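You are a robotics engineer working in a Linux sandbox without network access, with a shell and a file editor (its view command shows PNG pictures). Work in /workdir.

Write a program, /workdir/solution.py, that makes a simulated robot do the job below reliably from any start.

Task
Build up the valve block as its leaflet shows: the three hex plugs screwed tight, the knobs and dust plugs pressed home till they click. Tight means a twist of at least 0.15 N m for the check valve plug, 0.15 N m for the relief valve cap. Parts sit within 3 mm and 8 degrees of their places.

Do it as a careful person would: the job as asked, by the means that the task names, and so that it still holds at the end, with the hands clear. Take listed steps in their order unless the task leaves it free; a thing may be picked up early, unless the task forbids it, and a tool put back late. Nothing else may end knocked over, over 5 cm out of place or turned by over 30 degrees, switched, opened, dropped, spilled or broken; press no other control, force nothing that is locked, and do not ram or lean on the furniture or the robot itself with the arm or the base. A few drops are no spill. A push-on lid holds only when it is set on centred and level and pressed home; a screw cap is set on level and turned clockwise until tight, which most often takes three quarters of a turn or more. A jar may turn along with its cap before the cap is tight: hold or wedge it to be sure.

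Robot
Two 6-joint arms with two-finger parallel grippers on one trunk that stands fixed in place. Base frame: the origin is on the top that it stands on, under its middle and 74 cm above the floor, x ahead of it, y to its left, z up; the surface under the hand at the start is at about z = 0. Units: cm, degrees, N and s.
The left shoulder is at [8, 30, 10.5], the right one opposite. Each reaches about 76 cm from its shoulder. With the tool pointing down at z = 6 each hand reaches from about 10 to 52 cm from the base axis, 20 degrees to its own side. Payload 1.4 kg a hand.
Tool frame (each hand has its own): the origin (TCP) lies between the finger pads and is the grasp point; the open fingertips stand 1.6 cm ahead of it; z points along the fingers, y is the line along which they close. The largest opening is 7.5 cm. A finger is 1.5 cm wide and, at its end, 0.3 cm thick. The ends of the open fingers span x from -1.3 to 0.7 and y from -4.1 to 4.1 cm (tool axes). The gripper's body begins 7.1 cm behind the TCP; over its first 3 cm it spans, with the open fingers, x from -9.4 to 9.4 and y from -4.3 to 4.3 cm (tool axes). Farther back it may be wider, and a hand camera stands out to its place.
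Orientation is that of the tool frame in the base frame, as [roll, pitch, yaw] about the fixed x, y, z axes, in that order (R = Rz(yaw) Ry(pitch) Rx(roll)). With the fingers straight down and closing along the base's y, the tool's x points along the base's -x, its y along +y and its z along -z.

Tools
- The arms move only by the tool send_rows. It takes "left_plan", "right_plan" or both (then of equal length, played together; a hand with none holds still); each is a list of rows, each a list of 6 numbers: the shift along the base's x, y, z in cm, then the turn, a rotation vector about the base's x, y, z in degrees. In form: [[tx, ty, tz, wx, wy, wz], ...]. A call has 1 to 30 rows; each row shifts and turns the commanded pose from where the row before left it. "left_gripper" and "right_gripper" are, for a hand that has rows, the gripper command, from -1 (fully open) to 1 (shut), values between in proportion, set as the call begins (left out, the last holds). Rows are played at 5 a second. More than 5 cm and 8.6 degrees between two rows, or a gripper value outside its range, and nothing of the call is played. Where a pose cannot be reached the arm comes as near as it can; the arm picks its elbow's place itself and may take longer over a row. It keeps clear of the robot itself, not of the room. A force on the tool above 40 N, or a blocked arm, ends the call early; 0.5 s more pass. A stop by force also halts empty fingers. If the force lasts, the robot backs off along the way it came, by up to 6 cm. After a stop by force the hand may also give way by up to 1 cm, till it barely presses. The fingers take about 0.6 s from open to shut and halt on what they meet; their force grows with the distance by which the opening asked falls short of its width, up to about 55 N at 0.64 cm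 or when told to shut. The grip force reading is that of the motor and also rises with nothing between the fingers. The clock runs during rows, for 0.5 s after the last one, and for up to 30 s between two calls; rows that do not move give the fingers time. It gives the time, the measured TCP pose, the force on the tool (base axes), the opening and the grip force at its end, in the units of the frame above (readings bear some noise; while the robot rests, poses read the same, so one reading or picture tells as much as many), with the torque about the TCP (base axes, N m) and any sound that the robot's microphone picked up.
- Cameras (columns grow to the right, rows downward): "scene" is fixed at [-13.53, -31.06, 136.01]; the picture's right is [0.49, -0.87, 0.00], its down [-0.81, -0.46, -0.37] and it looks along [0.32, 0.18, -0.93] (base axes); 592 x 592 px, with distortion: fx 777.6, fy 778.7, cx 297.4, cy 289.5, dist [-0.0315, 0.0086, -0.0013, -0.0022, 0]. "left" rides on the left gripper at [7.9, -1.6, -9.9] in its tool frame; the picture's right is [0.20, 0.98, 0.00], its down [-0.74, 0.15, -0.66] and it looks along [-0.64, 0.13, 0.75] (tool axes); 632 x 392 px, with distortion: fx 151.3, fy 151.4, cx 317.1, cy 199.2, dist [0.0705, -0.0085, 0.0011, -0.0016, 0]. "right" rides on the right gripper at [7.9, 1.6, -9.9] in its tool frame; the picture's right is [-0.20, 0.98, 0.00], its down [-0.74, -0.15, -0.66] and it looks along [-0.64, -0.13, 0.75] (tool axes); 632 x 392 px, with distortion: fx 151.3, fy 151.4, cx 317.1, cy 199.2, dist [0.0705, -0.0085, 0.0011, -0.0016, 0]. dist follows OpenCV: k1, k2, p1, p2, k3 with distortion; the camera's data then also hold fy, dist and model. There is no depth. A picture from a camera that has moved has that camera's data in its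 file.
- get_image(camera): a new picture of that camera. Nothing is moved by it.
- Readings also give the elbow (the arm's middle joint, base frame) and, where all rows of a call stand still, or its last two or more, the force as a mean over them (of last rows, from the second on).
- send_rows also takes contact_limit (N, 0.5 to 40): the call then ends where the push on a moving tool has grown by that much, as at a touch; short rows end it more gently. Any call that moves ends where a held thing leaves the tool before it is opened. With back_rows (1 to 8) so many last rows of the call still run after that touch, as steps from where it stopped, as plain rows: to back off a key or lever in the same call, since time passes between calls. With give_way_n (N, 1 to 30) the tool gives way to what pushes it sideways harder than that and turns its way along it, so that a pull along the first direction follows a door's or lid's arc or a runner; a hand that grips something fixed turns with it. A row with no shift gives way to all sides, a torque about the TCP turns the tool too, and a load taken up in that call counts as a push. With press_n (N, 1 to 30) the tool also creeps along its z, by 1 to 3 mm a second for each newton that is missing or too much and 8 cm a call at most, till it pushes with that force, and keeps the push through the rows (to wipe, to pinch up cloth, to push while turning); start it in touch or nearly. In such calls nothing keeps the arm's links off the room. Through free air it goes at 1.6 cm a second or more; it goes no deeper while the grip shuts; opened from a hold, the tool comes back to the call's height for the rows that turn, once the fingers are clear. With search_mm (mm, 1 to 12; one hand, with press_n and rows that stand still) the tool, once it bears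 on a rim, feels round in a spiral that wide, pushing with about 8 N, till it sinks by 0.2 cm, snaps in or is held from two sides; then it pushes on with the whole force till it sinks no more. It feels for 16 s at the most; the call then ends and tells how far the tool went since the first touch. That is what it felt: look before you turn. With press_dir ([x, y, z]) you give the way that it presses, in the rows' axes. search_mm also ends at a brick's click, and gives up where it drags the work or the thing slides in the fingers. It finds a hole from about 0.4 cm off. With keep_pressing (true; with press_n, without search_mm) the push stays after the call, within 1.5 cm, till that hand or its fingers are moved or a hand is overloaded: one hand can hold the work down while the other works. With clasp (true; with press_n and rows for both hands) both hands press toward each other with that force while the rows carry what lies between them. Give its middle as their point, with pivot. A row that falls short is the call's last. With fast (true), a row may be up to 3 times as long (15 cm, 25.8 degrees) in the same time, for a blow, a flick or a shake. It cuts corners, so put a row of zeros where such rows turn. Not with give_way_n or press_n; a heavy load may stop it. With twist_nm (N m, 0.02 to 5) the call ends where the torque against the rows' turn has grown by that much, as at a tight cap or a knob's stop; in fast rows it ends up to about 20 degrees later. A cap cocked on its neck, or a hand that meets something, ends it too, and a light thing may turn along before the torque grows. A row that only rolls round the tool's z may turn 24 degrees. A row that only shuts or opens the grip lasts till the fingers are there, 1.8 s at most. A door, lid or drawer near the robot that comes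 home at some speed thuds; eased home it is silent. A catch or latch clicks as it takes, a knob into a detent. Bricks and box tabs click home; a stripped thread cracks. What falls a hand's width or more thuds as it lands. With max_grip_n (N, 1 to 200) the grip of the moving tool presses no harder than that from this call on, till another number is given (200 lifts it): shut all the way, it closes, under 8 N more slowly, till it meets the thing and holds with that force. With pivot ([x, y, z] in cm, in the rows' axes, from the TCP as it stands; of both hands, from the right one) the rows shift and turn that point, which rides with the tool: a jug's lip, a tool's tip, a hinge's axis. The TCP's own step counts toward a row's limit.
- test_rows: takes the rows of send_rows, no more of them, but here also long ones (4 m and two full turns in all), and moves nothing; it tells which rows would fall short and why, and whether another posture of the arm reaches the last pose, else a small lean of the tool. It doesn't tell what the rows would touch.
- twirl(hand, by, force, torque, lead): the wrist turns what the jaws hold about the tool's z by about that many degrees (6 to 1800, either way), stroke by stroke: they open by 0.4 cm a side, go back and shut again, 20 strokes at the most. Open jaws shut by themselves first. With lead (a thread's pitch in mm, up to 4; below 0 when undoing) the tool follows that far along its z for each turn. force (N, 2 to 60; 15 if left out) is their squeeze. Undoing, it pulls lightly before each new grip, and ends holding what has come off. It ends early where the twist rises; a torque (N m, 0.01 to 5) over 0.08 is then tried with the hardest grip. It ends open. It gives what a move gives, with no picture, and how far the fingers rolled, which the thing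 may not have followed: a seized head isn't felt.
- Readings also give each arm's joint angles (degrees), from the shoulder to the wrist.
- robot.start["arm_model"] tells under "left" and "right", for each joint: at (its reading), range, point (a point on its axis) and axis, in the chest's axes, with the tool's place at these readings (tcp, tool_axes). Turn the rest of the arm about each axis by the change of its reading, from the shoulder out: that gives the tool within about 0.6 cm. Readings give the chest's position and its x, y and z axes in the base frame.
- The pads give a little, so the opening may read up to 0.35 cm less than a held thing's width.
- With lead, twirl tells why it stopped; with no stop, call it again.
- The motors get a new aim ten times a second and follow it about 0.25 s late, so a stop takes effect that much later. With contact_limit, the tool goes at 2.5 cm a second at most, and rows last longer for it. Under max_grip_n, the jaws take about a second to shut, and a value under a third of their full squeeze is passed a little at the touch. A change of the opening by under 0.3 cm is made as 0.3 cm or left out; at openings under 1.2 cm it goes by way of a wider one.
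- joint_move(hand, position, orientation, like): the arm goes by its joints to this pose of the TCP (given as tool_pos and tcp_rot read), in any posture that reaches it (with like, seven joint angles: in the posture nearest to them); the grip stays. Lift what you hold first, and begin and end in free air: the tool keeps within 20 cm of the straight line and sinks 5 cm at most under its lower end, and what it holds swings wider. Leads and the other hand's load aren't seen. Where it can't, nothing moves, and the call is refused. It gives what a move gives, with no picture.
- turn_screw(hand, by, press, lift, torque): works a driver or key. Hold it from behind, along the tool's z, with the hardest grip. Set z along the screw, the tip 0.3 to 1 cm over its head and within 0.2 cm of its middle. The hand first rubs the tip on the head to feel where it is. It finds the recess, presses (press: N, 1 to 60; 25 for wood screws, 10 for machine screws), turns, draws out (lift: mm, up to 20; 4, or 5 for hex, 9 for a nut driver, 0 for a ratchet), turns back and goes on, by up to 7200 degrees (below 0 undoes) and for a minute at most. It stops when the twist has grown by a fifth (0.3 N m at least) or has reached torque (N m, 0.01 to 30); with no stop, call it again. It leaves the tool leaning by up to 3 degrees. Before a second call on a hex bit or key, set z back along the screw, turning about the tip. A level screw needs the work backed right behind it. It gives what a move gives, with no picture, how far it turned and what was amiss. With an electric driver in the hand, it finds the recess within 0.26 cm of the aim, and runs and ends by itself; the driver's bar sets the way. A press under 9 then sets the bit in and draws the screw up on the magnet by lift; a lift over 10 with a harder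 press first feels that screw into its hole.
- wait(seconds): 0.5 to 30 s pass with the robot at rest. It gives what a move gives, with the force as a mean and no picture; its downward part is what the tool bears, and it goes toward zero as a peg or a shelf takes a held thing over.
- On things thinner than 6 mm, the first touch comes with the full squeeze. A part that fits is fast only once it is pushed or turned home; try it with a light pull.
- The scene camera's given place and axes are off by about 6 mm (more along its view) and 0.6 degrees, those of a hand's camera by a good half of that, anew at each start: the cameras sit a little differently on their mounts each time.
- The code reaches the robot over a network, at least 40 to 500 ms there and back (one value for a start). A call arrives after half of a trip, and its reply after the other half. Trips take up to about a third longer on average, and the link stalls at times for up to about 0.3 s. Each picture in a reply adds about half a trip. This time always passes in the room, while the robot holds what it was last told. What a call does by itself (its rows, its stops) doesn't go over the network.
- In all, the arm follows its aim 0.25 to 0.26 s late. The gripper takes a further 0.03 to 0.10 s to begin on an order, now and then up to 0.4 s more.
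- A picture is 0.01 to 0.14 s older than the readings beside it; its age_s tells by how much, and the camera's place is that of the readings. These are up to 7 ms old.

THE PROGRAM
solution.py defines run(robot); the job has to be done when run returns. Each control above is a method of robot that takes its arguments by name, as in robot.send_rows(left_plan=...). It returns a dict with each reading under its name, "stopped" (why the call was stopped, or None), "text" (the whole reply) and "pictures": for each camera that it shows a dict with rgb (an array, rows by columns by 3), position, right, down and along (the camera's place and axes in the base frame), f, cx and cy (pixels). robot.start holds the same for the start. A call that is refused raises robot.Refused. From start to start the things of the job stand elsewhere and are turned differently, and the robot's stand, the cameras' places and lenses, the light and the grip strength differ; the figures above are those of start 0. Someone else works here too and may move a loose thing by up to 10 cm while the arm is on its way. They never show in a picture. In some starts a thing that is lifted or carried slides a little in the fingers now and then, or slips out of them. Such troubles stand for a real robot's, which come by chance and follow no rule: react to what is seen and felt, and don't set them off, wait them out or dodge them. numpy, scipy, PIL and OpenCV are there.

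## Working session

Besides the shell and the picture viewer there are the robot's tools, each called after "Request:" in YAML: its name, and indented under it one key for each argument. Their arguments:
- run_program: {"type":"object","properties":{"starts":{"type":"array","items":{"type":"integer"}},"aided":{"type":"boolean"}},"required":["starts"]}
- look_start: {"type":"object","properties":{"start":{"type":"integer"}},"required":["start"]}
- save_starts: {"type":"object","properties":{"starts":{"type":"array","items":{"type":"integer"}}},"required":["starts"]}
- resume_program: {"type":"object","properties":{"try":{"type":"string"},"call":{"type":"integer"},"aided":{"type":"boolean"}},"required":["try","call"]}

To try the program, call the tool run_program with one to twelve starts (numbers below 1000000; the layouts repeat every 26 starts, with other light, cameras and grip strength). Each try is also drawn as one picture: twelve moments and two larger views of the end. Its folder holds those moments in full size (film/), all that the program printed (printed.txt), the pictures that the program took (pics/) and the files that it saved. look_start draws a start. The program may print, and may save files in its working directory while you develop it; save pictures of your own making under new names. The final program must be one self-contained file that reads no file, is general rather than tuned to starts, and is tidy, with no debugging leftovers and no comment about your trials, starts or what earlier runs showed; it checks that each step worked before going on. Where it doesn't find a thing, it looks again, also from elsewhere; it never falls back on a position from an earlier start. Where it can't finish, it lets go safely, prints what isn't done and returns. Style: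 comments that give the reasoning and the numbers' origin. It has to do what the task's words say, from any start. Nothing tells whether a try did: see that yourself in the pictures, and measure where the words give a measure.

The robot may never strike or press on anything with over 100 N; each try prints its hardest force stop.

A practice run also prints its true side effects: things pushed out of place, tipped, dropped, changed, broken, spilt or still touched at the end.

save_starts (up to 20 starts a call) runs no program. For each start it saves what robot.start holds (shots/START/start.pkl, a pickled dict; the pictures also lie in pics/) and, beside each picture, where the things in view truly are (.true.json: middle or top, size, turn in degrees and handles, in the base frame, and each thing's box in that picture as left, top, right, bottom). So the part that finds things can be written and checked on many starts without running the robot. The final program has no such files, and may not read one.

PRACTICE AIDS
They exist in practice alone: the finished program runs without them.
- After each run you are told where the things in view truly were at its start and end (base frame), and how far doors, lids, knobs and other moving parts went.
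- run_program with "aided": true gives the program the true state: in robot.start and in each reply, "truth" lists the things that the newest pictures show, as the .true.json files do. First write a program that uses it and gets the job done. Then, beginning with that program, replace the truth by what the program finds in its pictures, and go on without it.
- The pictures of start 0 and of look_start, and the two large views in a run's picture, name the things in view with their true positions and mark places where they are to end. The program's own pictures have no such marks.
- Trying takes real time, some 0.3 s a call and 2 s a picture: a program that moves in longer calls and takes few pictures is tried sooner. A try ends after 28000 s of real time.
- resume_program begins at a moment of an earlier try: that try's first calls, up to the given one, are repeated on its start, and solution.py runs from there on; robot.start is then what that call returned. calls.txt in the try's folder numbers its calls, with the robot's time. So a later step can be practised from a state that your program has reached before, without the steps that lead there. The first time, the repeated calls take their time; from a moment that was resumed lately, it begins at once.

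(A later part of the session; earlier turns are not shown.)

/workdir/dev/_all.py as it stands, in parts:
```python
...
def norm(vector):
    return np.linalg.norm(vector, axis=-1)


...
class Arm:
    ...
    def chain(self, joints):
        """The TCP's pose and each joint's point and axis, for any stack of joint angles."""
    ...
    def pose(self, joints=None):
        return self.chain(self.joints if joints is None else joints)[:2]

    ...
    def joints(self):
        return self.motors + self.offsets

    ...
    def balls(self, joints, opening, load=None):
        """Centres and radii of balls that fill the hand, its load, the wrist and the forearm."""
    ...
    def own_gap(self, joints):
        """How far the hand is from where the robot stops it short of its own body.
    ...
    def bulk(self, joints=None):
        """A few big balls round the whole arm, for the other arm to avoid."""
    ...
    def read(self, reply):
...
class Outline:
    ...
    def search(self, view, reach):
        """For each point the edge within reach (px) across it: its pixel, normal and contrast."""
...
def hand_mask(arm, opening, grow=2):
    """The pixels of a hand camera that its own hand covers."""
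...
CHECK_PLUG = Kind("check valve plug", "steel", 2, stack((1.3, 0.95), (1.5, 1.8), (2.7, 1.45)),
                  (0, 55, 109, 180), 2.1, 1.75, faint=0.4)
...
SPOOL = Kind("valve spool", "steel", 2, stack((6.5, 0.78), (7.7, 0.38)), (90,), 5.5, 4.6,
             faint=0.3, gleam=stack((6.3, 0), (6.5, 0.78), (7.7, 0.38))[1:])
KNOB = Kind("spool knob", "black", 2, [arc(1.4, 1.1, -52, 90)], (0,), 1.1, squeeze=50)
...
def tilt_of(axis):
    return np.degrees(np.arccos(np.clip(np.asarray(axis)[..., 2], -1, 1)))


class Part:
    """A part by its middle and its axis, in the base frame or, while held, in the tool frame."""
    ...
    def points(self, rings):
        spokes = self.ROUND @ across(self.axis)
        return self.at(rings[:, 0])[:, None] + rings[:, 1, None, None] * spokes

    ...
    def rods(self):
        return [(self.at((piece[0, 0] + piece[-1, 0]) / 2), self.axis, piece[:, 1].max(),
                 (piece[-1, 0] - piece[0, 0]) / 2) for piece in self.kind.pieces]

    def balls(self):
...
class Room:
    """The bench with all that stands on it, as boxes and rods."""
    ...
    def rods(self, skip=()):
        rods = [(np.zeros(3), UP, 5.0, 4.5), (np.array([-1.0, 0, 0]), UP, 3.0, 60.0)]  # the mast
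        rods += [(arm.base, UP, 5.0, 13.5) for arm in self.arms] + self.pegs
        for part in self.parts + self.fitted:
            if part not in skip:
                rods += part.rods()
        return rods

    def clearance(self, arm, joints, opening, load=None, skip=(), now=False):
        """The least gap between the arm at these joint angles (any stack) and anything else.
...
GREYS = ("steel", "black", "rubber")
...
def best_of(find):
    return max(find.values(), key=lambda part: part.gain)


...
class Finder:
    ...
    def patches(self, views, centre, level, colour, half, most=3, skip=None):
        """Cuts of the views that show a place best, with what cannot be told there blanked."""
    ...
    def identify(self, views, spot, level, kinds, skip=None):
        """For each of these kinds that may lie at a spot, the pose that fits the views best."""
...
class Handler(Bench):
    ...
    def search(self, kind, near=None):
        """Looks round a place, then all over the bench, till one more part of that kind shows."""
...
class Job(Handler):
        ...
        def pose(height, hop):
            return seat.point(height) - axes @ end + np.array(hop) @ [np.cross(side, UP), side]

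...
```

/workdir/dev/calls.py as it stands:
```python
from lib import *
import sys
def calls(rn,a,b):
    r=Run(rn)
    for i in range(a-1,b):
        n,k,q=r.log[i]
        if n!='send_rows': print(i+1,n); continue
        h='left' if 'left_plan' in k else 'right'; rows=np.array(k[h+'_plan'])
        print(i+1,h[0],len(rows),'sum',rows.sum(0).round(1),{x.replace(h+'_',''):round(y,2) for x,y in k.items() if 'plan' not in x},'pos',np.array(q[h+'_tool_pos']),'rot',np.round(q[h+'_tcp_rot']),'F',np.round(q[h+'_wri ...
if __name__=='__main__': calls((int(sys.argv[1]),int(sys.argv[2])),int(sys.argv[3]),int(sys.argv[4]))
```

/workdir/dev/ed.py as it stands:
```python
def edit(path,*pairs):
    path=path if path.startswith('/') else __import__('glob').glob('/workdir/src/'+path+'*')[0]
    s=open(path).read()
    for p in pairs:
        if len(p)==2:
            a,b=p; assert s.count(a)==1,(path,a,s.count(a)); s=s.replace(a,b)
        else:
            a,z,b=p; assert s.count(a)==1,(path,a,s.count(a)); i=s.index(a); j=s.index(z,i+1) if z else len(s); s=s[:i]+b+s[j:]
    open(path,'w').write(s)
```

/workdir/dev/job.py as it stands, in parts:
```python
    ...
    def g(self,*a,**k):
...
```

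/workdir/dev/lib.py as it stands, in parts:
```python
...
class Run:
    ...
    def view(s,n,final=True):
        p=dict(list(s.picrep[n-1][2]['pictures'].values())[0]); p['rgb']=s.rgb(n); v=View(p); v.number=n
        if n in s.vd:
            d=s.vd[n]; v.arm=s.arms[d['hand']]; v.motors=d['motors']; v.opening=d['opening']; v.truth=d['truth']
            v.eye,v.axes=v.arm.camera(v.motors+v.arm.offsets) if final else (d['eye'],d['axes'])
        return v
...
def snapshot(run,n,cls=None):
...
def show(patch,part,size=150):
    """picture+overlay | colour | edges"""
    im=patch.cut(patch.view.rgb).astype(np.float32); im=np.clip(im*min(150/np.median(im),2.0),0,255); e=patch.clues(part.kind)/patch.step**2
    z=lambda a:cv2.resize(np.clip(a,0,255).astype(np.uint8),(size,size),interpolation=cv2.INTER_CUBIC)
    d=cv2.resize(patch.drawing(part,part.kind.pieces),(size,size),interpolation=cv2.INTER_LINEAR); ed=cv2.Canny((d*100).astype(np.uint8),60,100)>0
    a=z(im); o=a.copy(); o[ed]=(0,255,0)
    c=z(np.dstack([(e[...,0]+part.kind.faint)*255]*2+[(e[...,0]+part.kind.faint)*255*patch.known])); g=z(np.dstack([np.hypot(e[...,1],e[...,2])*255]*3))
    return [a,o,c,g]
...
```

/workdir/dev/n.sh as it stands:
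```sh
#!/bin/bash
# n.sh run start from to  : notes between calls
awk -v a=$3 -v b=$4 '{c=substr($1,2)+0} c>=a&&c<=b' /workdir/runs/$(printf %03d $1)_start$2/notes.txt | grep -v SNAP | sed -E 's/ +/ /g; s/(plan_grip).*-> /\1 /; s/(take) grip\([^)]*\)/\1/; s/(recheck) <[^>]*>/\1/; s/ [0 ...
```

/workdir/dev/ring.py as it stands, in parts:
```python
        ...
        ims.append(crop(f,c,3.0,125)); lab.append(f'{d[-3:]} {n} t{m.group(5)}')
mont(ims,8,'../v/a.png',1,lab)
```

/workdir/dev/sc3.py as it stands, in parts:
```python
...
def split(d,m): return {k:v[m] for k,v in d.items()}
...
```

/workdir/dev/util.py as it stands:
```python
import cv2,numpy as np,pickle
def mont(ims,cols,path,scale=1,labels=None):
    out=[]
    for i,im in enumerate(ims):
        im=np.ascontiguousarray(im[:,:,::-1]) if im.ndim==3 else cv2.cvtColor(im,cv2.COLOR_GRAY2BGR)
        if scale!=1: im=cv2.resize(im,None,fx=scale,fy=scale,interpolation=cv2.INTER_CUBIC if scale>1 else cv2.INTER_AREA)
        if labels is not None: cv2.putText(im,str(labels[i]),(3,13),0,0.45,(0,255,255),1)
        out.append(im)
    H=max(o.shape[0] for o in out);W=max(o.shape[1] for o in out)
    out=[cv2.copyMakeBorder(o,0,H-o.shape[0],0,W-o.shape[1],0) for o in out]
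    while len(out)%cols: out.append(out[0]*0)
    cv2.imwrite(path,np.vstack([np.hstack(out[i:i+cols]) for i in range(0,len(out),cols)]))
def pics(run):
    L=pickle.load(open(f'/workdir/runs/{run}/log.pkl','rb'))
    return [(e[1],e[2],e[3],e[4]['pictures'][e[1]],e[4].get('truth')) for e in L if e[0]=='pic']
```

```bash
cd /workdir/dev && python - <<'E'
from lib import *
r=Run((31,141)); L,R=r.arms['left'],r.arms['right']
print('bases',L.base,R.base,'limits',L.limits.tolist())
for q in (L.home,[0,-25,100,84,90,0],[0,-10,110,80,90,0],[0,-40,110,70,90,0]):
    p,A,pts,sp=L.chain(np.array(q,float)); print(q,'tcp',p,'z',A[:,2],'elbow',pts[2],'wrist',pts[3],pts[4])
room=Room([L,R]); room.block=r.block; room.surveyed=True; room.leaflets=[]
L.read(r.log[87][2]); print('left at',L.joints)
for i in (87,88,89,90,91,92,119,143):
    R.read(r.log[i][2]); R.motors=R.raw.copy(); L.read(r.log[i][2]); L.motors=L.raw.copy()
    c,rad=R.balls(R.joints,R.width); C,Rd=L.bulk(); g=norm(c[:,None]-C)-rad[:,None]-Rd; k=np.unravel_index(g.argmin(),g.shape)
    print(i+1,R.joints.round(),'own %.1f'%R.own_gap(R.joints),'other %.1f'%g.min(),c[k[0]],k[1],'clear %.1f'%room.clearance(R,R.joints,R.width,now=True),L.joints.round())
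E
grep -n "def hand_mask" -A22 ../src/30_block.py | head -40; cat sc*.py | head -5 >/dev/null; ls sc*.py
```

```text
bases [ 5.99 30.    0.  ] [  5.99 -30.     0.  ] limits [[-148.0, 173.0], [-88.0, 118.0], [2.0, 175.0], [-88.0, 88.0], [2.0, 178.0], [-118.0, 118.0]]
[-30. -25. 100.  84.  90.   0.] tcp [22.55 39.17 22.47] z [ 0.31  0.18 -0.93] elbow [-0.51 25.87 34.35] wrist [18.64 36.92 46.48] [24.13 40.09 40.99]
[0, -25, 100, 84, 90, 0] tcp [24.88 30.44 22.47] z [ 0.36 -0.   -0.93] elbow [-1.73 30.45 34.35] wrist [20.38 30.45 46.48] [26.71 30.45 40.99]
[0, -10, 110, 80, 90, 0] tcp [25.61 30.44 14.04] z [ 0. -0. -1.] elbow [ 4.84 30.45 36.42] wrist [30.01 30.45 38.07] [33.96 30.44 30.67]
[0, -40, 110, 70, 90, 0] tcp [25.5  30.44 23.42] z [ 0.64 -0.   -0.77] elbow [-7.55 30.45 30.64] wrist [13.42 30.45 44.66] [21.2  30.45 41.53]
left at [-30.   -24.64  99.2   83.79  90.07   0.02]
88 [78. 39. 69. 60. 90. 58.] own 11.2 other 5.8 [10.87 18.41 14.35] 7 clear 3.7 [-30. -25.  99.  84.  90.  -0.]
89 [75. 35. 77. 51. 91. 39.] own 7.6 other 7.8 [16.59 19.16 11.8 ] 6 clear 2.5 [-30. -25.  99.  84.  90.  -0.]
90 [81. 42. 60. 75. 89. 88.] own 9.0 other 3.8 [13.23 19.18 24.08] 9 clear 2.3 [-30. -25.  99.  84.  90.  -0.]
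91 [83. 34. 69. 69. 89. 81.] own 7.9 other 4.5 [11.76 16.92 26.36] 9 clear 3.0 [-30. -25.  99.  84.  90.  -0.]
92 [80. 49. 54. 79. 89. 92.] own 9.2 other 3.3 [14.56 20.36 21.12] 8 clear 1.8 [-30. -25.  99.  84.  90.  -0.]
93 [70. 44. 58. 83. 87. 87.] own 11.3 other 5.6 [ 9.27 17.39 17.76] 8 clear 4.1 [-30. -25.  99.  84.  90.  -0.]
120 [ 84.  28.  93.  27.  80. -14.] own 5.1 other 3.1 [11.79 21.99 13.34] 7 clear 1.6 [-30. -25.  99.  84.  90.  -0.]
144 [79. 47. 52. 77. 79. 80.] own 9.9 other 3.3 [ 9.48 20.6  15.86] 7 clear 1.8 [-30. -25.  99.  84.  90.  -0.]
119:def hand_mask(arm, opening, grow=2):
120-    """The pixels of a hand camera that its own hand covers."""
121-    local = arm.in_tool(arm.lens)
122-    mask = np.zeros(local.rgb.shape[:2], np.uint8)
123-    for sign in (-1, 1):
124-        levels = [[[x, sign * (opening / 2 + y), z] for x in (FRONT + 0.028 * (TIP - z), back)
125-                   for y in (0, thick)] for z, back, thick in FINGER]
126-        for upper, lower in zip(levels, levels[1:]):
127-            fill_hull(mask, local.pixel(upper + lower))
128-    fill_hull(mask, local.pixel([[x, y, z] for x in (1.0, -9.4) for y in (-6.2, 6.2)
129-                                 for z in (-5.4, -9.0, -13.0)]))
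130-    return cv2.dilate(mask, np.ones((2 * grow + 1,) * 2, np.uint8)) if grow else mask
131-
132-
133-def lookup(mask, pixels):
134-    """A mask's values at pixels; pixels outside take the nearest border's."""
135-    index = np.clip(np.round(pixels).astype(int), 0, np.array(mask.shape[1::-1]) - 1)
136-    return mask[index[..., 1], index[..., 0]]
137-
138-
139-class Block:
140-    """The block's pose, and the fit of a camera's pose to its edges."""
141-
sc.py
sc2.py
sc3.py
sc4.py
sc5.py
```

```bash
cd /workdir && cat > /tmp/e.py <<'E'
import sys; sys.path.insert(0,'/workdir/dev')
from ed import edit
edit('20',
('''        for start, end, radius in ((points[..., 1, None, :], points[..., 2, None, :], 3.5),
                                   (self.base + [0, -7, 4.2], self.base + [0, 7, 4.2], 3.1),
                                   (np.array([-0.6, 0, 0]), np.array([-0.6, 0, 4.7]), 4.3)):
''','''        rods = [(points[..., 1, None, :], points[..., 2, None, :], 3.5),
                (np.array([-0.6, 0, 0]), np.array([-0.6, 0, 4.7]), 4.3)]
        for base in (self.base, self.base * [1, -1, 1]):
            rods.append((base + [0, -7, 4.2], base + [0, 7, 4.2], 3.1))
        for start, end, radius in rods:
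'''))
E
python /tmp/e.py; cd dev; grep -n "def snapshot" -A14 lib.py | cut -c1-200; python - <<'E'
from lib import *
r=Run((31,141)); L,R=r.arms['left'],r.arms['right']
for i in (87,89,91,119,143):
    R.read(r.log[i][2]); R.motors=R.raw.copy(); print(i+1,'own %.1f'%R.own_gap(R.joints))
for i,(n,k,q) in enumerate(r.log):
    if n=='send_rows' and 'reach' in q['text'] and i>144:
        h='left' if 'left_plan' in k else 'right'; a=r.arms[h]; a.read(q); a.motors=a.raw.copy(); print(i+1,h,'own %.1f'%a.own_gap(a.joints),end='; ')
r=Run((31,152)); a=r.arms['right']; a.read(r.log[222][2]); a.motors=a.raw.copy(); print('\n152',a.own_gap(a.joints),a.pose()[0],a.joints)
E
W=200 ./n.sh 31 152 210 226;  W=200 ./n.sh 31 145 130 160
```

```text
57:def snapshot(run,n,cls=None):
58-    import _all
59-    class U(pickle.Unpickler):
60-        def persistent_load(s,p):
61-            if p[0]=='robot': return _NoRobot()
62-            if p[0]=='kind': return next(k for k in KINDS if k.name==p[1])
63-            return getattr(_all,p[1])
64-    job,t=U(open(f'/workdir/runs/{run}/snap_{n}.pkl','rb')).load()
65-    return job,t
66-def show(patch,part,size=150):
67-    """picture+overlay | colour | edges"""
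68-    im=patch.cut(patch.view.rgb).astype(np.float32); im=np.clip(im*min(150/np.median(im),2.0),0,255); e=patch.clues(part.kind)/patch.step**2
69-    z=lambda a:cv2.resize(np.clip(a,0,255).astype(np.uint8),(size,size),interpolation=cv2.INTER_CUBIC)
70-    d=cv2.resize(patch.drawing(part,part.kind.pieces),(size,size),interpolation=cv2.INTER_LINEAR); ed=cv2.Canny((d*100).astype(np.uint8),60,100)>0
71-    a=z(im); o=a.copy(); o[ed]=(0,255,0)
88 own 0.8
90 own -0.3
92 own -0.8
120 own 0.1
144 own -0.6
146 right own -0.6; 147 right own -0.6; 170 right own -0.1; 171 right own -0.2; 172 right own -0.3; 196 right own 0.5; 197 right own 0.5; 220 right own 0.1; 221 right own 0.1; 223 right own 0.1; 241 right own 0.1; 243 right own 0.2; 244 right own 0.2; 
152 0.18672195559396076 [ 18.22 -34.21   3.57] [ -4.5   -8.61 136.92  62.88  94.9  -23.82]
[212 p59] recheck pic59 -> <check spring [ 18.11 -34.31 1. ] t0 g3.5 m0.65> | truth-belief [0.09 0.11 0. ] tilt 0
[220 p59] touch grip(right tilt 12 op 3.1 direct True left 0 q [ -4. -8. 138. 61. 95. -24.]) -> -0.06392210934911335 | 
[222 p60] look <check spring [ 18.09 -34.31 1. ] t0 g3.6 m0.71> shift [0. 0. 0.] truth-belief [0.11 0.11 0. ] tilt 0
[223 p60] STOP right None ["right hand out of reach, approached as far as the arm can: row 2 (row 2: the arm would meet the robot's body; short by 0.3 cm and 0.0 degrees)"]
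[226 p61] in_hand right pic61 -> <check spring [-0.43 -0. 2.49] t168 g2.7 m0.67> | shift [-0.02 -0. -0. ]
[226 p61] take <check spring [ 18.09 -34.31 1. ] t0 g3.5 m0.65> pic59 -> None | pic61 w 1.68 truth-belief(tool) [-0.01 -0.05 -0.07] tilt 0
[133 p44] recheck pic44 -> <steel ball [16.48 25.44 0.95] t0 g1.0 m0.42> | truth-belief [-0.08 -0.34 0.05] tilt 0
[137 p44] !! plan_grip Trouble there is no way to take the steel ball
[141 p45] recheck pic45 -> <steel ball [16.12 25.28 0.95] t0 g1.0 m0.41> | truth-belief [ 0.28 -0.18 0.05] tilt 0
[146 p45] touch grip(left tilt 12 op 3.2 direct True left 0 q [ 7. -15. 146. 60. 85. 26.]) -> -0.6790997336042822 | 
[148 p46] look <steel ball [15.85 25.07 0.95] t0 g1.0 m0.41> shift [-0.05 -0.05 0. ] truth-belief [0.55 0.03 0.05] tilt 0
[156 p47] in_hand left pic47 -> <steel ball [-0.09 -0. 1.15] t168 g0.9 m0.53> | shift [-0.12 -0. -0.02]
[156 p47] take <steel ball [15.85 25.07 0.95] t0 g1.0 m0.41> pic45 -> None | pic47 w 1.75 truth-belief(tool) [-0.5 -0.18 0.63] tilt 2
[159 p48] hover left [steel ball +6.6] -> | pic48 w 1.75 truth-belief(tool) [-0.34 -0.04 0.58] tilt 4 again [-0. 0. -0.] m0.52 local [ 0.04 -0.24 -0.1 ]
```

```bash
cd /workdir/dev && python calls.py 31 145 142 156 | cut -c1-170; cat > tt.py <<'E'
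from lib import *
import sys,re,glob
n=int(sys.argv[1]); rows=[]
for d in sorted(glob.glob(f'/workdir/runs/{n:03d}_start*')):
    s=int(d.split('start')[1]); L=open(d+'/notes.txt').read().split('\n'); te=None
    for l in L:
        if ' touch grip' in l: te=float(l.split('->')[1].split('|')[0]); q=l.split(' q ')[1].split(')')[0]; c=l.split()[0]
        if ' hover ' in l and te is not None and (m:=re.search(r'tool\) \[(.*?)\] tilt (\d+) again \[(.*?)\] m(\S+)',l)):
            v=np.array(m.group(1).split(),float); ag=np.array(m.group(3).split(),float); k=l.split('[')[2].split(']')[0][:-5]
            rows.append((s,c,k,te,v,ag,q,m.group(4))); te=None
V=np.array([r[4] for r in rows]); T=np.array([r[3] for r in rows])
print(len(rows),'touch mean %.2f sd %.2f'%(T.mean(),T.std()),'hover err mean',V.mean(0),'sd',V.std(0),'corr z,touch %.2f'%np.corrcoef(T,V[:,2])[0,1], 'slope',np.polyfit(T,V[:,2],1))
for r in rows:
    if abs(r[4][2]-V[:,2].mean())>0.25 or abs(r[4][0])>0.33 or abs(r[4][1])>0.3 or abs(r[5][0])>0.15: print(*[('%.2f'%x if isinstance(x,float) else x) for x in r])
E
python tt.py 31 | sed -E 's/ +/ /g'
```

```text
142 test_rows
143 test_rows
144 l 4 sum [-0.3 -0.1 -1.8  0.7 -0.2 -0.4] {'gripper': -0.07} pos [16.82 25.29  2.58] rot [-178.   -8. -162.] F [-0.  1.  1.] w 4.03  
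145 l 3 sum [ 0.5  0.1 -0.2 -0.1 -0.3  0.1] {} pos [17.01 25.29  2.26] rot [-178.   -9. -162.] F [-1.  0.  1.] w 4.03  
146 l 4 sum [ 0.  -0.  -0.5  0.   0.   0. ] {} pos [17.22 25.32  2.11] rot [-178.   -8. -162.] F [-0. -0.  5.] w 4.01  
147 l 5 sum [-0.4 -0.5  3.  -0.8 -0.9  0. ] {'gripper': 0.15} pos [16.16 25.12  4.1 ] rot [-178.   -9. -162.] F [ 1.  1. -1.] w 3.22  
148 get_image
149 l 5 sum [-0.5  0.2 -2.2  0.7  1.3 -0.7] {} pos [16.24 25.07  2.77] rot [-178.   -8. -162.] F [ 0. -0. -0.] w 3.22  
150 l 4 sum [ 0.  -0.   0.  -0.1 -1.1  0.4] {} pos [16.17 25.05  2.64] rot [-178.   -8. -162.] F [2. 0. 0.] w 3.22  
151 l 4 sum [-0.1  0.1  0.4  0.1  1.1 -0.2] {} pos [16.04 25.12  2.69] rot [-178.   -9. -162.] F [-1.  0.  0.] w 3.22  
152 l 4 sum [ 0.1  0.  -0.5 -0.1 -1.   1.1] {} pos [16.23 25.19  2.53] rot [-178.   -8. -162.] F [ 1. -1.  1.] w 3.22  
153 l 4 sum [-0.1 -0.2  0.4 -0.8  1.  -0.7] {} pos [16.08 25.16  2.57] rot [-178.   -9. -162.] F [-0. -0. -1.] w 3.22  
154 l 7 sum [0. 0. 0. 0. 0. 0.] {'max_grip_n': 30, 'gripper': 1.0} pos [16.05 25.1   2.58] rot [-178.   -9. -162.] F [ 0. -1.  0.] w 1.75  
155 l 7 sum [ 0.5  0.2  2.6  1.3 -1.6 -0.1] {} pos [16.1  25.16  4.77] rot [-178.   -8. -162.] F [-0. -0. -2.] w 1.75  
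156 get_image
114 touch mean -0.13 sd 0.21 hover err mean [ 0.06 -0.01 0.12] sd [0.18 0.12 0.14] corr z,touch -0.35 slope [-0.23 0.1 ]
130 [122 steel ball 0.08 [0.07 0.17 0.2 ] [-0.56 0. -0. ] [ 15. 14. 109. 57. 90. -5.] 0.40
130 [1322 return spring -0.04 [ 1. -0.09 0.04] [ 0.7 -0. -0. ] [34. 25. 96. 58. 90. 34.] 0.68
131 [116 steel ball -0.07 [-0.73 -0.03 0.06] [ 0.02 0. -0. ] [ 28. -20. 145. 55. 90. 108.] 0.42
133 [747 valve spool -0.04 [ 0.32 -0.12 -0.2 ] [ 0.12 0. -0.03] [ 5. 15. 101. 53. 91. 5.] 0.10
134 [94 steel ball -0.17 [ 0.25 -0.06 0.16] [-0.56 -0. 0. ] [ 53. 4. 126. 51. 90. 53.] 0.29
134 [296 check valve o-ring -0.38 [ 0.05 -0. 0.45] [ 0.11 0.2 -0.09] [ 77. 28. 92. 58. 115. -4.] 0.42
134 [336 check valve o-ring -0.39 [ 0.03 -0.19 0.47] [-0. 0.05 -0.03] [-50. 32. 86. 62. 115. 0.] 0.40
134 [763 return spring 0.00 [ 0.32 -0.04 -0.38] [-0.07 -0. 0.03] [ -30. -26. 146. 69. 68. -112.] 0.12
134 [851 valve spool -0.05 [ 0.16 -0.06 0.1 ] [ 0.18 0. -0.03] [37. 34. 73. 62. 89. -3.] 0.03
138 [123 steel ball 0.10 [0.11 0.07 0.16] [-0.62 -0. -0.01] [-16. 38. 78. 64. 90. 34.] 0.43
138 [198 relief spring -0.94 [-0.06 0.17 0.55] [0.18 0. 0. ] [82. 32. 85. 63. 90. 2.] 0.29
143 [89 steel ball -0.16 [0.19 0.09 0.09] [-0.56 -0. -0. ] [ 39. 36. 80. 64. 90. -41.] 0.44
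143 [118 steel ball -0.02 [ 0.3 -0.03 0.11] [-0.52 -0. -0. ] [-48. 33. 85. 62. 90. -78.] 0.38
143 [644 return spring -0.13 [0.11 0.02 0.23] [ 0.2 -0. 0. ] [ 26. 26. 95. 60. 90. -54.] 0.48
143 [765 valve spool 0.10 [0.14 0.02 0.18] [0.18 0. 0. ] [-27. 31. 77. 72. 90. 3.] 0.36
143 [804 spool knob -0.47 [ 0.38 0.02 -0.31] [-0. 0. 0.] [55. 46. 59. 50. 88. -5.] 0.55
145 [146 steel ball -0.68 [-0.34 -0.04 0.58] [-0. 0. -0.] [ 7. -15. 146. 60. 85. 26.] 0.52
145 [174 steel ball -0.36 [0.05 0.04 0.09] [-0.6 -0. -0. ] [ 76. 14. 113. 52. 90. -4.] 0.40
145 [339 check valve o-ring -0.04 [ 0.17 -0.01 0.17] [ 0.18 0.1 -0.05] [ -8. -24. 146. 52. 66. 13.] 0.42
149 [77 relief poppet 0.02 [ 0.03 -0.22 0.26] [ 0.16 -0. 0. ] [ 35. 34. 83. 63. 90. -35.] 0.66
149 [106 steel ball -0.19 [-0.03 -0.26 0.32] [ 0.16 -0. 0. ] [ 21. -16. 139. 57. 90. 11.] 0.59
149 [132 steel ball 0.03 [0.4 0.05 0.04] [ 0.16 -0. 0. ] [18. 28. 90. 62. 90. -2.] 0.38
149 [276 check valve o-ring -0.35 [ 0.08 -0.17 0.15] [ 0.19 -0.17 -0.08] [ 5. -13. 140. 68. 110. 38.] 0.45
149 [303 check valve o-ring -0.27 [0.22 0.12 0.12] [ 0.16 0.15 -0.07] [ 14. -3. 132. 57. 114. 15.] 0.43
149 [449 check valve plug 0.16 [ 0.14 -0.2 -0.01] [ 0.16 -0. -0. ] [-12. 20. 102. 58. 90. -2.] 0.22
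149 [752 valve spool 0.14 [0.13 0.16 0.36] [ 0.2 0. -0.04] [ 5. 16. 99. 53. 89. -5.] 0.26
152 [106 steel ball -0.04 [-0.02 -0.04 -0.04] [-0.5 0. 0. ] [ 73. 5. 123. 51. 90. -67.] 0.45
152 [132 steel ball -0.07 [ 0.1 -0.03 -0.08] [-0.54 -0. 0. ] [-47. -21. 146. 55. 90. -37.] 0.42
152 [323 check valve o-ring -0.08 [ 0.21 0.13 -0.12] [ 0.18 0.12 -0.06] [-12. -5. 132. 52. 115. -3.] 0.49
```

```bash
cd /workdir && LIM=200 python dev/sum.py 31 130 | cut -c1-170 | awk 'NR>5' | grep -v SEARCH | head -60; for s in 133 143 145 149 152; do LIM=200 python dev/sum.py 31 $s | cut -c1-170 | grep -v "SEARCH\|no way to take the valve\|valve spool \[\|recheck gone" | tail -n +2 | tail -7; done
```

```text
  [601 p97] [ck plug -6.6] recheck gone 
  [607 p100] [ck plug -6.6] recheck gone truth-belief [ 0.81 -0.3 -0.11] tilt 109
  [640 p109] [ck plug -6.6] set_down
  [643 p110] [ck plug -6.6] recheck gone truth-belief [ 0.3 -0.05 -0.13] tilt 109
  [661 p115] [ck plug -6.6] recheck gone 
  [673 p118] [ck plug -6.6] recheck gone 
  [683 p121] [ck plug -6.6] recheck gone 
  [686 p122] [ck plug -6.6] recheck gone 
  [688 p123] [ck plug -6.6] recheck gone 
  [695 p126] [ck plug -6.6] recheck gone 
  [707 p129] [ck plug -6.6] recheck gone 
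  [719 p132] [ck plug -6.6] recheck gone 
  [730 p135] [ck plug -6.6] recheck gone 
  [741 p138] [ck plug -6.6] recheck gone 
  [744 p139] [ck plug -6.6] recheck gone truth-belief [-3.5 -1.79 -0.11] tilt 109
  [744 p139] [ck plug -6.6] !! fetch Trouble no check valve plug could be taken
  [749 p140] [ck plug -6.6] recheck gone 
  [754 p141] [ck plug -6.6] recheck gone 
  [761 p143] [ck plug -6.6] recheck gone 
  [778 p148] [ck plug -6.6] recheck gone 
  [782 p150] [ck plug -6.6] recheck gone 
  [785 p151] [ck plug -6.6] recheck gone 
  [796 p154] [ck plug -6.6] recheck gone 
  [798 p155] [ck plug -6.6] recheck gone 
  [801 p156] [ck plug -6.6] recheck gone 
  [806 p158] [ck plug -6.6] recheck gone 
  [813 p161] [ck plug -6.6] recheck gone 
  [824 p164] [ck plug -6.6] recheck gone 
  [835 p167] [ck plug -6.6] recheck gone 
  [838 p168] [ck plug -6.6] recheck gone truth-belief [-3.84 -1.96 -0.11] tilt 109
  [842 p169] [ck plug -6.6] recheck gone truth-belief [-0.99 2.16 -0.11] tilt 109
  [853 p172] [ck plug -6.6] recheck gone 
  [855 p173] [ck plug -6.6] recheck gone 
  [855 p173] [ck plug -6.6] !! fetch Trouble no check valve plug could be taken
  [860 p174] [ck plug -6.6] recheck gone 
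  [865 p176] [ck plug -6.6] recheck gone 
  [878 p181] [ck plug -6.6] recheck gone 
  [890 p184] [ck plug -6.6] recheck gone 
  [901 p187] [ck plug -6.6] recheck gone 
  [904 p188] [ck plug -6.6] recheck gone truth-belief [-3.79 -1.95 -0.11] tilt 109
  [908 p189] [ck plug -6.6] recheck gone truth-belief [-0.88 2.22 -0.11] tilt 109
  [916 p192] [ck plug -6.6] recheck gone truth-belief [-0.09 0.19 -0.11] tilt 109
  [928 p195] [ck plug -6.6] recheck gone 
  [940 p198] [ck plug -6.6] recheck gone 
  [951 p201] [ck plug -6.6] recheck gone 
  [954 p202] [ck plug -6.6] recheck gone 
  [956 p203] [ck plug -6.6] recheck gone 
  [968 p206] [ck plug -6.6] recheck gone 
  [980 p209] [ck plug -6.6] recheck gone 
  [982 p210] [ck plug -6.6] !! fetch Trouble no check valve plug could be taken
  [1000 p214] [ck plug -6.6] recheck gone truth-belief [ 0.15 0.25 -0.11] tilt 109
  [1012 p217] [ck plug -6.6] recheck gone 
  [1024 p220] [ck plug -6.6] recheck gone 
  [1034 p223] [ck plug -6.6] recheck gone 
  [1037 p224] [ck plug -6.6] recheck gone truth-belief [-4.1 -2.31 -0.11] tilt 109
  [1039 p225] [ck plug -6.6] recheck gone 
  [1043 p226] [ck plug -6.6] recheck gone 
  [1045 p227] [ck plug -6.6] recheck gone 
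  [1054 p229] [ck plug -6.6] recheck gone 
  [1059 p231] [ck plug -6.6] recheck gone 
  [949 p160] [blue dust plug -9.5] set_down
  [791 p122] [spool knob +3.3] recheck <spool knob [37.64 13.54 3.05] t0 g3.3 m0.62> | truth-belief [-0.54 -0.74 0.05] tilt 0 DOUBT
  [796 p124] [spool knob +3.3] recheck <spool knob [37.66 13.54 3.05] t0 g3.5 m0.66> | truth-belief [-0.56 -0.74 0.05] tilt 0 DOUBT
  [799 p125] [spool knob +3.3] recheck <spool knob [37.62 13.54 3.05] t0 g3.5 m0.67> | truth-belief [-0.52 -0.74 0.05] tilt 0 DOUBT
  [925 p144] [red dust plug +9.5] STOP left None ["left hand out of reach, approached as far as the arm can: row 1 (row 1: t
  [929 p145] [blue dust plug -9.5] STOP left None ['left hand out of reach, approached as far as the arm can: row 1 (row 1: j
  [931 p145] [blue dust plug -9.5] STOP left None ['left hand out of reach, approached as far as the arm can: row 15 (row 15:
  [980 p152] [blue dust plug -9.5] hops -0.02 -0.07 -0.76
  [159 p48] [steel ball +6.6] hover w 1.75 truth-belief(tool) [-0.34 -0.04 0.58] tilt 4
  [294 p71] [rel o-ring +0.0] !! take Trouble the fingers shut to 0.0 cm, which is no relief valve o-ring
  [298 p72] [rel o-ring +0.0] recheck <relief valve o-ring [ 34.85 -42.17 2.88] t0 g1.5 m0.23> | truth-belief [-0.35 -0.03 0.02] tilt 16
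  [316 p75] [rel o-ring +0.0] hover w 0.39 truth-belief(tool) [0.1 0.05 0.19] tilt 13
  [461 p90] [rel cap +0.0] hops -0.54 -0.26 -0.08 -0.55 -0.24 -0.26 0.01 -0.56
  [828 p118] [spool +3.3] !! touch Trouble the fingers did not find the bench
  [843 p122] [spool +3.3] !! take Trouble the valve spool is no longer there
  [438 p90] [ck plug +6.6] recheck <check valve plug [37.58 36.26 1.35] t0 g6.4 m0.60> | truth-belief [0.22 0.04 0.15] tilt 15 DOUBT
  [442 p92] [ck plug +6.6] recheck <check valve plug [37.58 36.24 1.35] t0 g5.3 m0.52> | truth-belief [0.22 0.06 0.15] tilt 15 DOUBT
  [444 p93] [ck plug +6.6] recheck <check valve plug [37.78 36.34 1.35] t0 g5.3 m0.53> | truth-belief [ 0.02 -0.04 0.15] tilt 15 DOUBT
  [464 p96] [ck plug +6.6] hover w 2.66 truth-belief(tool) [ 0.14 -0.2 -0.01] tilt 18
  [255 p65] [rel o-ring +0.0] !! take Trouble the fingers shut to 0.0 cm, which is no relief valve o-ring
  [340 p80] [ck o-ring -6.6] BAD fit [ truth [-0.09 -0.25 0.12] tilt 9
```

```bash
cd /workdir && sed -n 175,330p src/40_parts.py; W=210 dev/n.sh 31 130 592 646 | grep -v look_at
```

```text
    Hues count from the bench's brown in the same camera, which takes out the colour cast.
    Against that brown, wood is 0.1 yellower and anything grey has 0.45 less of both ratios.
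    """
    if "maps" not in view.cache:
        warm, sunny, light = cv2.split(log_colours(view.rgb) - np.float32([*view.arm.tint, 0]))

        def trimmed(hue, excess):
            """A blurred edge lies where a channel's excess, not its ratio, is down to half."""
            excess = np.maximum(excess, 0) * np.exp(light)
            return grown(hue, 5) * ramp(excess / (grown(excess, 5) + 1), 0.2, 0.6)

        yellow = trimmed(ramp(sunny - 0.8 * warm, 0.25, 0.55) * ramp(warm, -0.35, -0.2),
                         0.9 - np.exp(-sunny))
        maps = dict(red=trimmed(ramp(warm, 0.2, 0.5), np.exp(warm) - 1.05),
                    blue=trimmed(ramp(-sunny, 0.4, 0.65), np.exp(-sunny) - 1),
                    green=trimmed(np.minimum(ramp(-warm, 0.1, 0.35), ramp(sunny, -0.05, 0.1))
                                  * (1 - yellow), 1 - np.exp(warm)), yellow=yellow)
        # The fringe of a blue or green part passes through grey.
        plain = 1 - grown(np.maximum(maps["blue"], maps["green"]), 7)
        pale = -warm - sunny
        sheen = np.clip(surroundings(pale + 2) - 2, -0.05, 0.14)
        grey = ramp(pale - 0.8 * sheen, 0.06, 0.28) * plain
        lighter = light - surroundings(light)
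        dark = ramp(-lighter, 0.3, 0.8) * plain * ramp(pale, -0.3, -0.05)
        groove = cv2.morphologyEx(light, cv2.MORPH_BLACKHAT, np.ones((9, 9), np.uint8))
        maps.update(black=np.maximum(grey * (1 - ramp(lighter, 0.1, 0.5)), dark),
                    rubber=np.maximum(ramp(groove, 0.15, 0.5) * plain * ramp(pale, -0.3, -0.1), dark),
                    steel=grey * ramp(lighter, -0.8, -0.4),
                    pale=ramp(pale, 0.08, 0.25), wood=ramp(sunny, -0.02, 0.12))
        view.cache["maps"] = {name: np.uint8(255 * values) for name, values in maps.items()}
    return view.cache["maps"][colour] / np.float32(255)


def slopes(image):
    """Squared slopes of an image, over all its channels: with the angle doubled, and in size."""
    x, y = (np.atleast_3d(cv2.Sobel(image, cv2.CV_32F, *way, scale=1 / 8))
            for way in ((1, 0), (0, 1)))
    return (x * x - y * y).sum(2), 2 * (x * y).sum(2), (x * x + y * y).sum(2)


class Patch:
    """A small, straight-on, undistorted cut of a view round a point, to hold parts against.

    A part scores by its colour inside its silhouette and by edges along its outlines.
    """

    SLACK = 11  # cells by which a part is shifted about
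    BAND = 0.5  # a cm of outline counts as much as this many square cm of colour

    def __init__(self, view, centre, half, step):
        self.view, self.step = view, step
        self.range = norm(centre - view.eye)
        self.ray = (centre - view.eye) / self.range
        self.plane = across(self.ray)
        self.half = int(half / step) + self.SLACK
        grid = np.arange(-self.half, self.half + 1) * step
        self.points = centre + np.stack(np.meshgrid(grid, grid), -1) @ self.plane
        self.pixels = view.pixel(self.points).astype(np.float32)
        self.known = view.holds(self.points, 1).astype(np.float32)
        self.evidence = {}

    def cut(self, image):
        return cv2.remap(image, self.pixels, None, cv2.INTER_LINEAR,
                         borderMode=cv2.BORDER_REPLICATE)

    def project(self, points):
        way = points - self.view.eye
        scale = self.range / self.step / (way @ self.ray)
        return (way @ self.plane.T) * scale[..., None] + self.half

    def drawing(self, part, pieces):
        """Pieces of a part, with their sides at 1 and the end faces that show at 2."""
        def paint(rings, shade, canvas):
            corners = (self.project(part.points(rings)).reshape(-1, 2) * 3 + 1) * 16
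            hull = cv2.convexHull(np.round(corners).astype(np.int32))
            return cv2.fillConvexPoly(canvas, hull, shade, cv2.LINE_8, 4)

        kind, canvas = part.kind, np.zeros(3 * np.array(self.known.shape), np.uint8)
        order = 1 if part.axis @ self.ray < 0 else -1
        for piece in pieces[::order]:
            paint(piece, 100, canvas)
            if len(piece) < 5:  # the other pieces are rounded
                paint(piece[::order][-1:], 200, canvas)
        if len(kind.hole):
            paint(kind.hole[::order][-1:], 100, canvas)
            canvas *= np.maximum.reduce([paint(ring[None], 0, np.ones_like(canvas))
                                         for ring in kind.hole])
        return cv2.resize(canvas, self.known.shape, interpolation=cv2.INTER_AREA) / np.float32(100)

    def hide(self, part):
        self.known *= 1 - grown(np.minimum(self.drawing(part, part.kind.pieces), 1), 5)

    def clues(self, kind):
        """What each cell adds if it is inside the part, or on an outline that runs either way."""
        if "edges" not in self.evidence:
            along, slant, size = slopes(log_colours(self.cut(self.view.rgb)))
            scale = grown(size, 5) + (0.35 * self.step) ** 2
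            sure = 1 - grown(1 - self.known, 3)
            self.evidence["edges"] = [along / scale * sure, slant / scale * sure, -0.15 * sure]
        if kind not in self.evidence:
            share = (self.cut(colour_map(self.view, kind.colour)) - kind.faint) * self.known
            self.evidence[kind] = cv2.merge([share] + self.evidence["edges"]) * self.step ** 2
        return self.evidence[kind]

    def scores(self, part):
        """The part's score at each shift by whole cells, and the most that it could score."""
        kind = part.kind
        drawing = self.drawing(part, kind.pieces)
        coloured = self.drawing(part, kind.gleam) if kind.gleam else drawing
        along, slant, size = slopes(cv2.GaussianBlur(drawing, (0, 0), 0.5))
        weight = self.BAND / self.step * np.minimum(np.sqrt(size), 0.4) / (size + 1e-6)
        shape = cv2.merge([np.minimum(coloured, 1), along * weight, slant * weight, size * weight])
        inner = slice(self.SLACK, -self.SLACK)
        most = (shape * self.known[..., None]).sum((0, 1)) @ [1 - kind.faint, 0, 0, 0.5]
        return (cv2.matchTemplate(self.clues(kind), shape[inner, inner], cv2.TM_CCORR),
                most * self.step ** 2)


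def best_place(patches, part, shifts):
    """The part, moved by that one of the shifts at which it scores best in all patches."""
    total, most = np.zeros(len(shifts)), 1e-3
    for patch in patches:
        scores, full = patch.scores(part)
        if len(patches) > 1:  # views from far apart agree only to about 0.2 cm
            scores = (scores + 2 * grown(scores, 5)) / 3
        moves = patch.project(part.centre + shifts) - patch.project(part.centre) + patch.SLACK
        total += map_coordinates(scores, moves.T[::-1], order=3, mode="nearest")
        most += full
    found = Part(part.kind, part.centre + shifts[total.argmax()], part.axis)
    found.views = [patch.view for patch in patches]
    found.gain, found.match = total.max() / len(patches), total.max() / most
    return found


def square(half, step):
    """Level shifts that fill a square."""
    steps = np.arange(-half, half + step / 2, step)
    return np.array([[x, y, 0] for x in steps for y in steps])
[594 p94] tighten [check valve plug +6.6] -> 1080 | pic94 truth [-0.14 0.05 0.05] tilt 0
[594 p94] FIT [check valve plug -6.6] cpu 43
[597 p95] recheck pic95 -> <check valve plug [ 31.88 -13.52 1.81] t109 g2.4 m0.33> | None DOUBT
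[601 p97] recheck pic95 pic96 pic97 -> None | None
[601 p97] SEARCH check valve plug
[603 p98] search check valve plug -> None | 
[607 p100] recheck pic100 -> None | truth-belief [ 0.81 -0.3 -0.11] tilt 109
[607 p100] SEARCH check valve plug [ 31.39 -13.2 1.81]
[619 p106] search check valve plug [ 31.39 -13.2 1.81] -> None | 
[621 p107] recheck pic107 -> <check valve plug [ 32.05 -13.43 1.81] t109 g2.3 m0.25> | None
[626 p107] touch grip(right tilt 0 op 4.9 direct False left 70 q [ 25. 8. 119. 53. 90. 115.]) -> 0.10795603107582222 | 
[628 p108] look <check valve plug [ 32.03 -13.49 1.81] t109 g2.4 m0.34> shift [0. 0. 0.] None
[632 p109] in_hand right pic109 -> <check valve plug [0.18 0. 1.15] t71 g2.8 m0.30> | shift [ 0.12 0. -0. ]
[632 p109] take <check valve plug [ 32.03 -13.49 1.81] t109 g2.3 m0.25> pic107 -> None | pic109 w 3.46 
[633 p109] plan_rest right [check valve plug -6.6] -> [13.16 -6.12 2.98] <check valve plug [13. -6.25 1.83] t108 g0.0 m0.00> | 
[640 p109] set_down right [check valve plug -6.6] -> <check valve plug [13. -6.25 1.83] t108 g2.0 m2.00> | 
[643 p110] recheck pic110 -> None | truth-belief [ 0.3 -0.05 -0.13] tilt 109
[643 p110] SEARCH check valve plug [13. -6.25 1.83]
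[645 p111] search check valve plug [13. -6.25 1.83] -> None | 
```

```bash
cd /workdir/dev && sed -n 40,57p lib.py | cut -c1-200; sed -n 72,80p lib.py | cut -c1-200; cat > g1.py <<'E'
from lib import *
r=Run((31,130)); job,_=snapshot(r.name,594)
def V(n):
    v=r.view(n); v.arm=[a for a in job.arms if a.hand==v.arm.hand][0]; v.hidden=hand_mask(v.arm,v.opening); v.bulk=((),()); return v
print([ (best_of(f).kind.name[:9],best_of(f).centre.round(1).tolist(),round(best_of(f).gain*best_of(f).match,2)) for f in job.finder.finds if best_of(f).kind.colour in GREYS])
ims=[]
for n,c in ((95,[32.1,-13.5]),(96,[32.1,-13.5]),(97,[32.1,-13.5]),(107,[32.1,-13.5]),(110,[13.2,-6.3]),(192,[13.2,-6.3])):
    v=V(n); job.room.parts=[]; f=job.finder.identify([v],np.r_[c,1],0,[CHECK_PLUG,KNOB,SPOOL])
    print(n,[(k.name[:9],p.centre.round(2),round(tilt_of(p.axis)),round(p.gain,1),round(p.match,2)) for k,p in f.items()])
    p=f.get(CHECK_PLUG) or Part(CHECK_PLUG,np.r_[c,1.8]); pa=job.finder.patches([v],p.centre,0,'steel',2.6)
    ims.append(show(pa[0],p,130) if pa else np.zeros((130,520,3),np.uint8))
mont(ims,2,'../v/a.png',1)
E
python g1.py
```

```text
    for d in r.views:
        for t in (d['truth'] or []):
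            if not any(t['name']==u['name'] and norm(np.array(t['centre'])-u['centre'])<1 for u in T): T.append(t)
    return T
def bench(r):
    """Bench with the run's final calibration and all views furnished"""
    b=Bench.__new__(Bench); b.arms=list(r.arms.values()); b.room=Room(b.arms); b.room.block=r.block; b.views=[]; b.able=b.arms
    for n,d in r.vd.items():
        last=[e for e in r.log[:d['call']] if 'left_tool_pos' in e[2]]
        for a in b.arms:
            if last: a.read(last[-1][2])
        b.views.append(b.furnish(r.view(n)))
    for a in b.arms: a.tint=bench_tint([v for v in b.views if v.arm is a],r.block)
    return b
RUNS=[(9,4),(9,12)]+[(10,s) for s in (26,34,41,43,45,50)]
class _NoRobot:
    def test_rows(s,**k): return {'text':'ok'}
def snapshot(run,n,cls=None):
    c=z(np.dstack([(e[...,0]+part.kind.faint)*255]*2+[(e[...,0]+part.kind.faint)*255*patch.known])); g=z(np.dstack([np.hypot(e[...,1],e[...,2])*255]*3))
    return [a,o,c,g]
_B={}
def scene(rn):
    if rn not in _B:
        r=Run(rn); b=bench(r); V=[v for v in b.views if v.opening>7 and v.eye[2]>14]; find_furniture(b.room,V); _B[rn]=(r,b,V,Finder(b.room))
    return _B[rn]
[('valve spo', [39.7, 25.8, 4.4], np.float64(0.73)), ('valve spo', [39.2, -26.6, 4.4], np.float64(0.2)), ('check val', [33.5, -32.8, 2.9], np.float64(0.31)), ('spool kno', [37.7, 13.9, 1.3], np.float64(3.31)), ('spool kno', [39.2, -12.0, 1.3], np.float64(3.04)), ('check val', [32.0, -13.7, 1.8], np.float64(0.55))]
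95 [('check val', array([ 32.  , -13.4 ,   1.81]), 109, np.float64(2.7), np.float64(0.36))]
96 []
97 []
107 [('check val', array([ 32.  , -13.4 ,   1.81]), 109, np.float64(2.8), np.float64(0.36))]
110 []
192 []Traceback (most recent call last):
  File "/workdir/dev/g1.py", line 12, in <module>
    mont(ims,2,'../v/a.png',1)
    ~~~~^^^^^^^^^^^^^^^^^^^^^^
  File "/workdir/dev/util.py", line 5, in mont
    im=np.ascontiguousarray(im[:,:,::-1]) if im.ndim==3 else cv2.cvtColor(im,cv2.COLOR_GRAY2BGR)
                                             ^^^^^^^
AttributeError: 'list' object has no attribute 'ndim'
```

View /workdir/v/a.png

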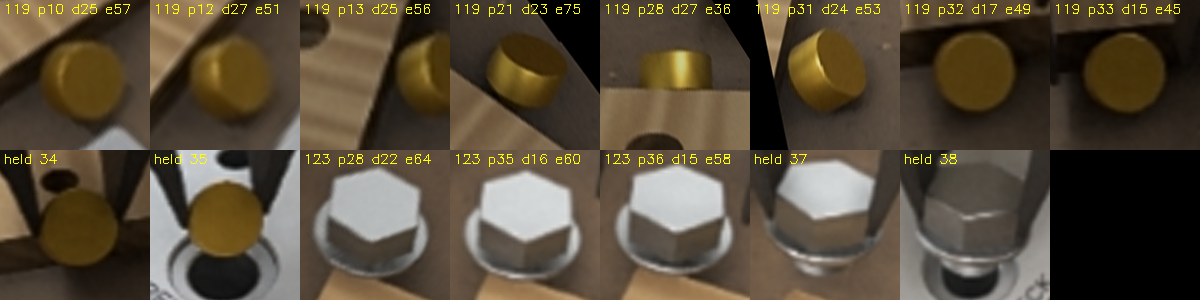

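```bash
cd /workdir/dev && sed -i "s/ims.append(show(pa\[0\],p,130) if pa/ims.append(np.hstack(show(pa[0],p,130)) if pa/; /^print(\[ (best/d" g1.py && python g1.py >/dev/null
```

```text
(no output)
```

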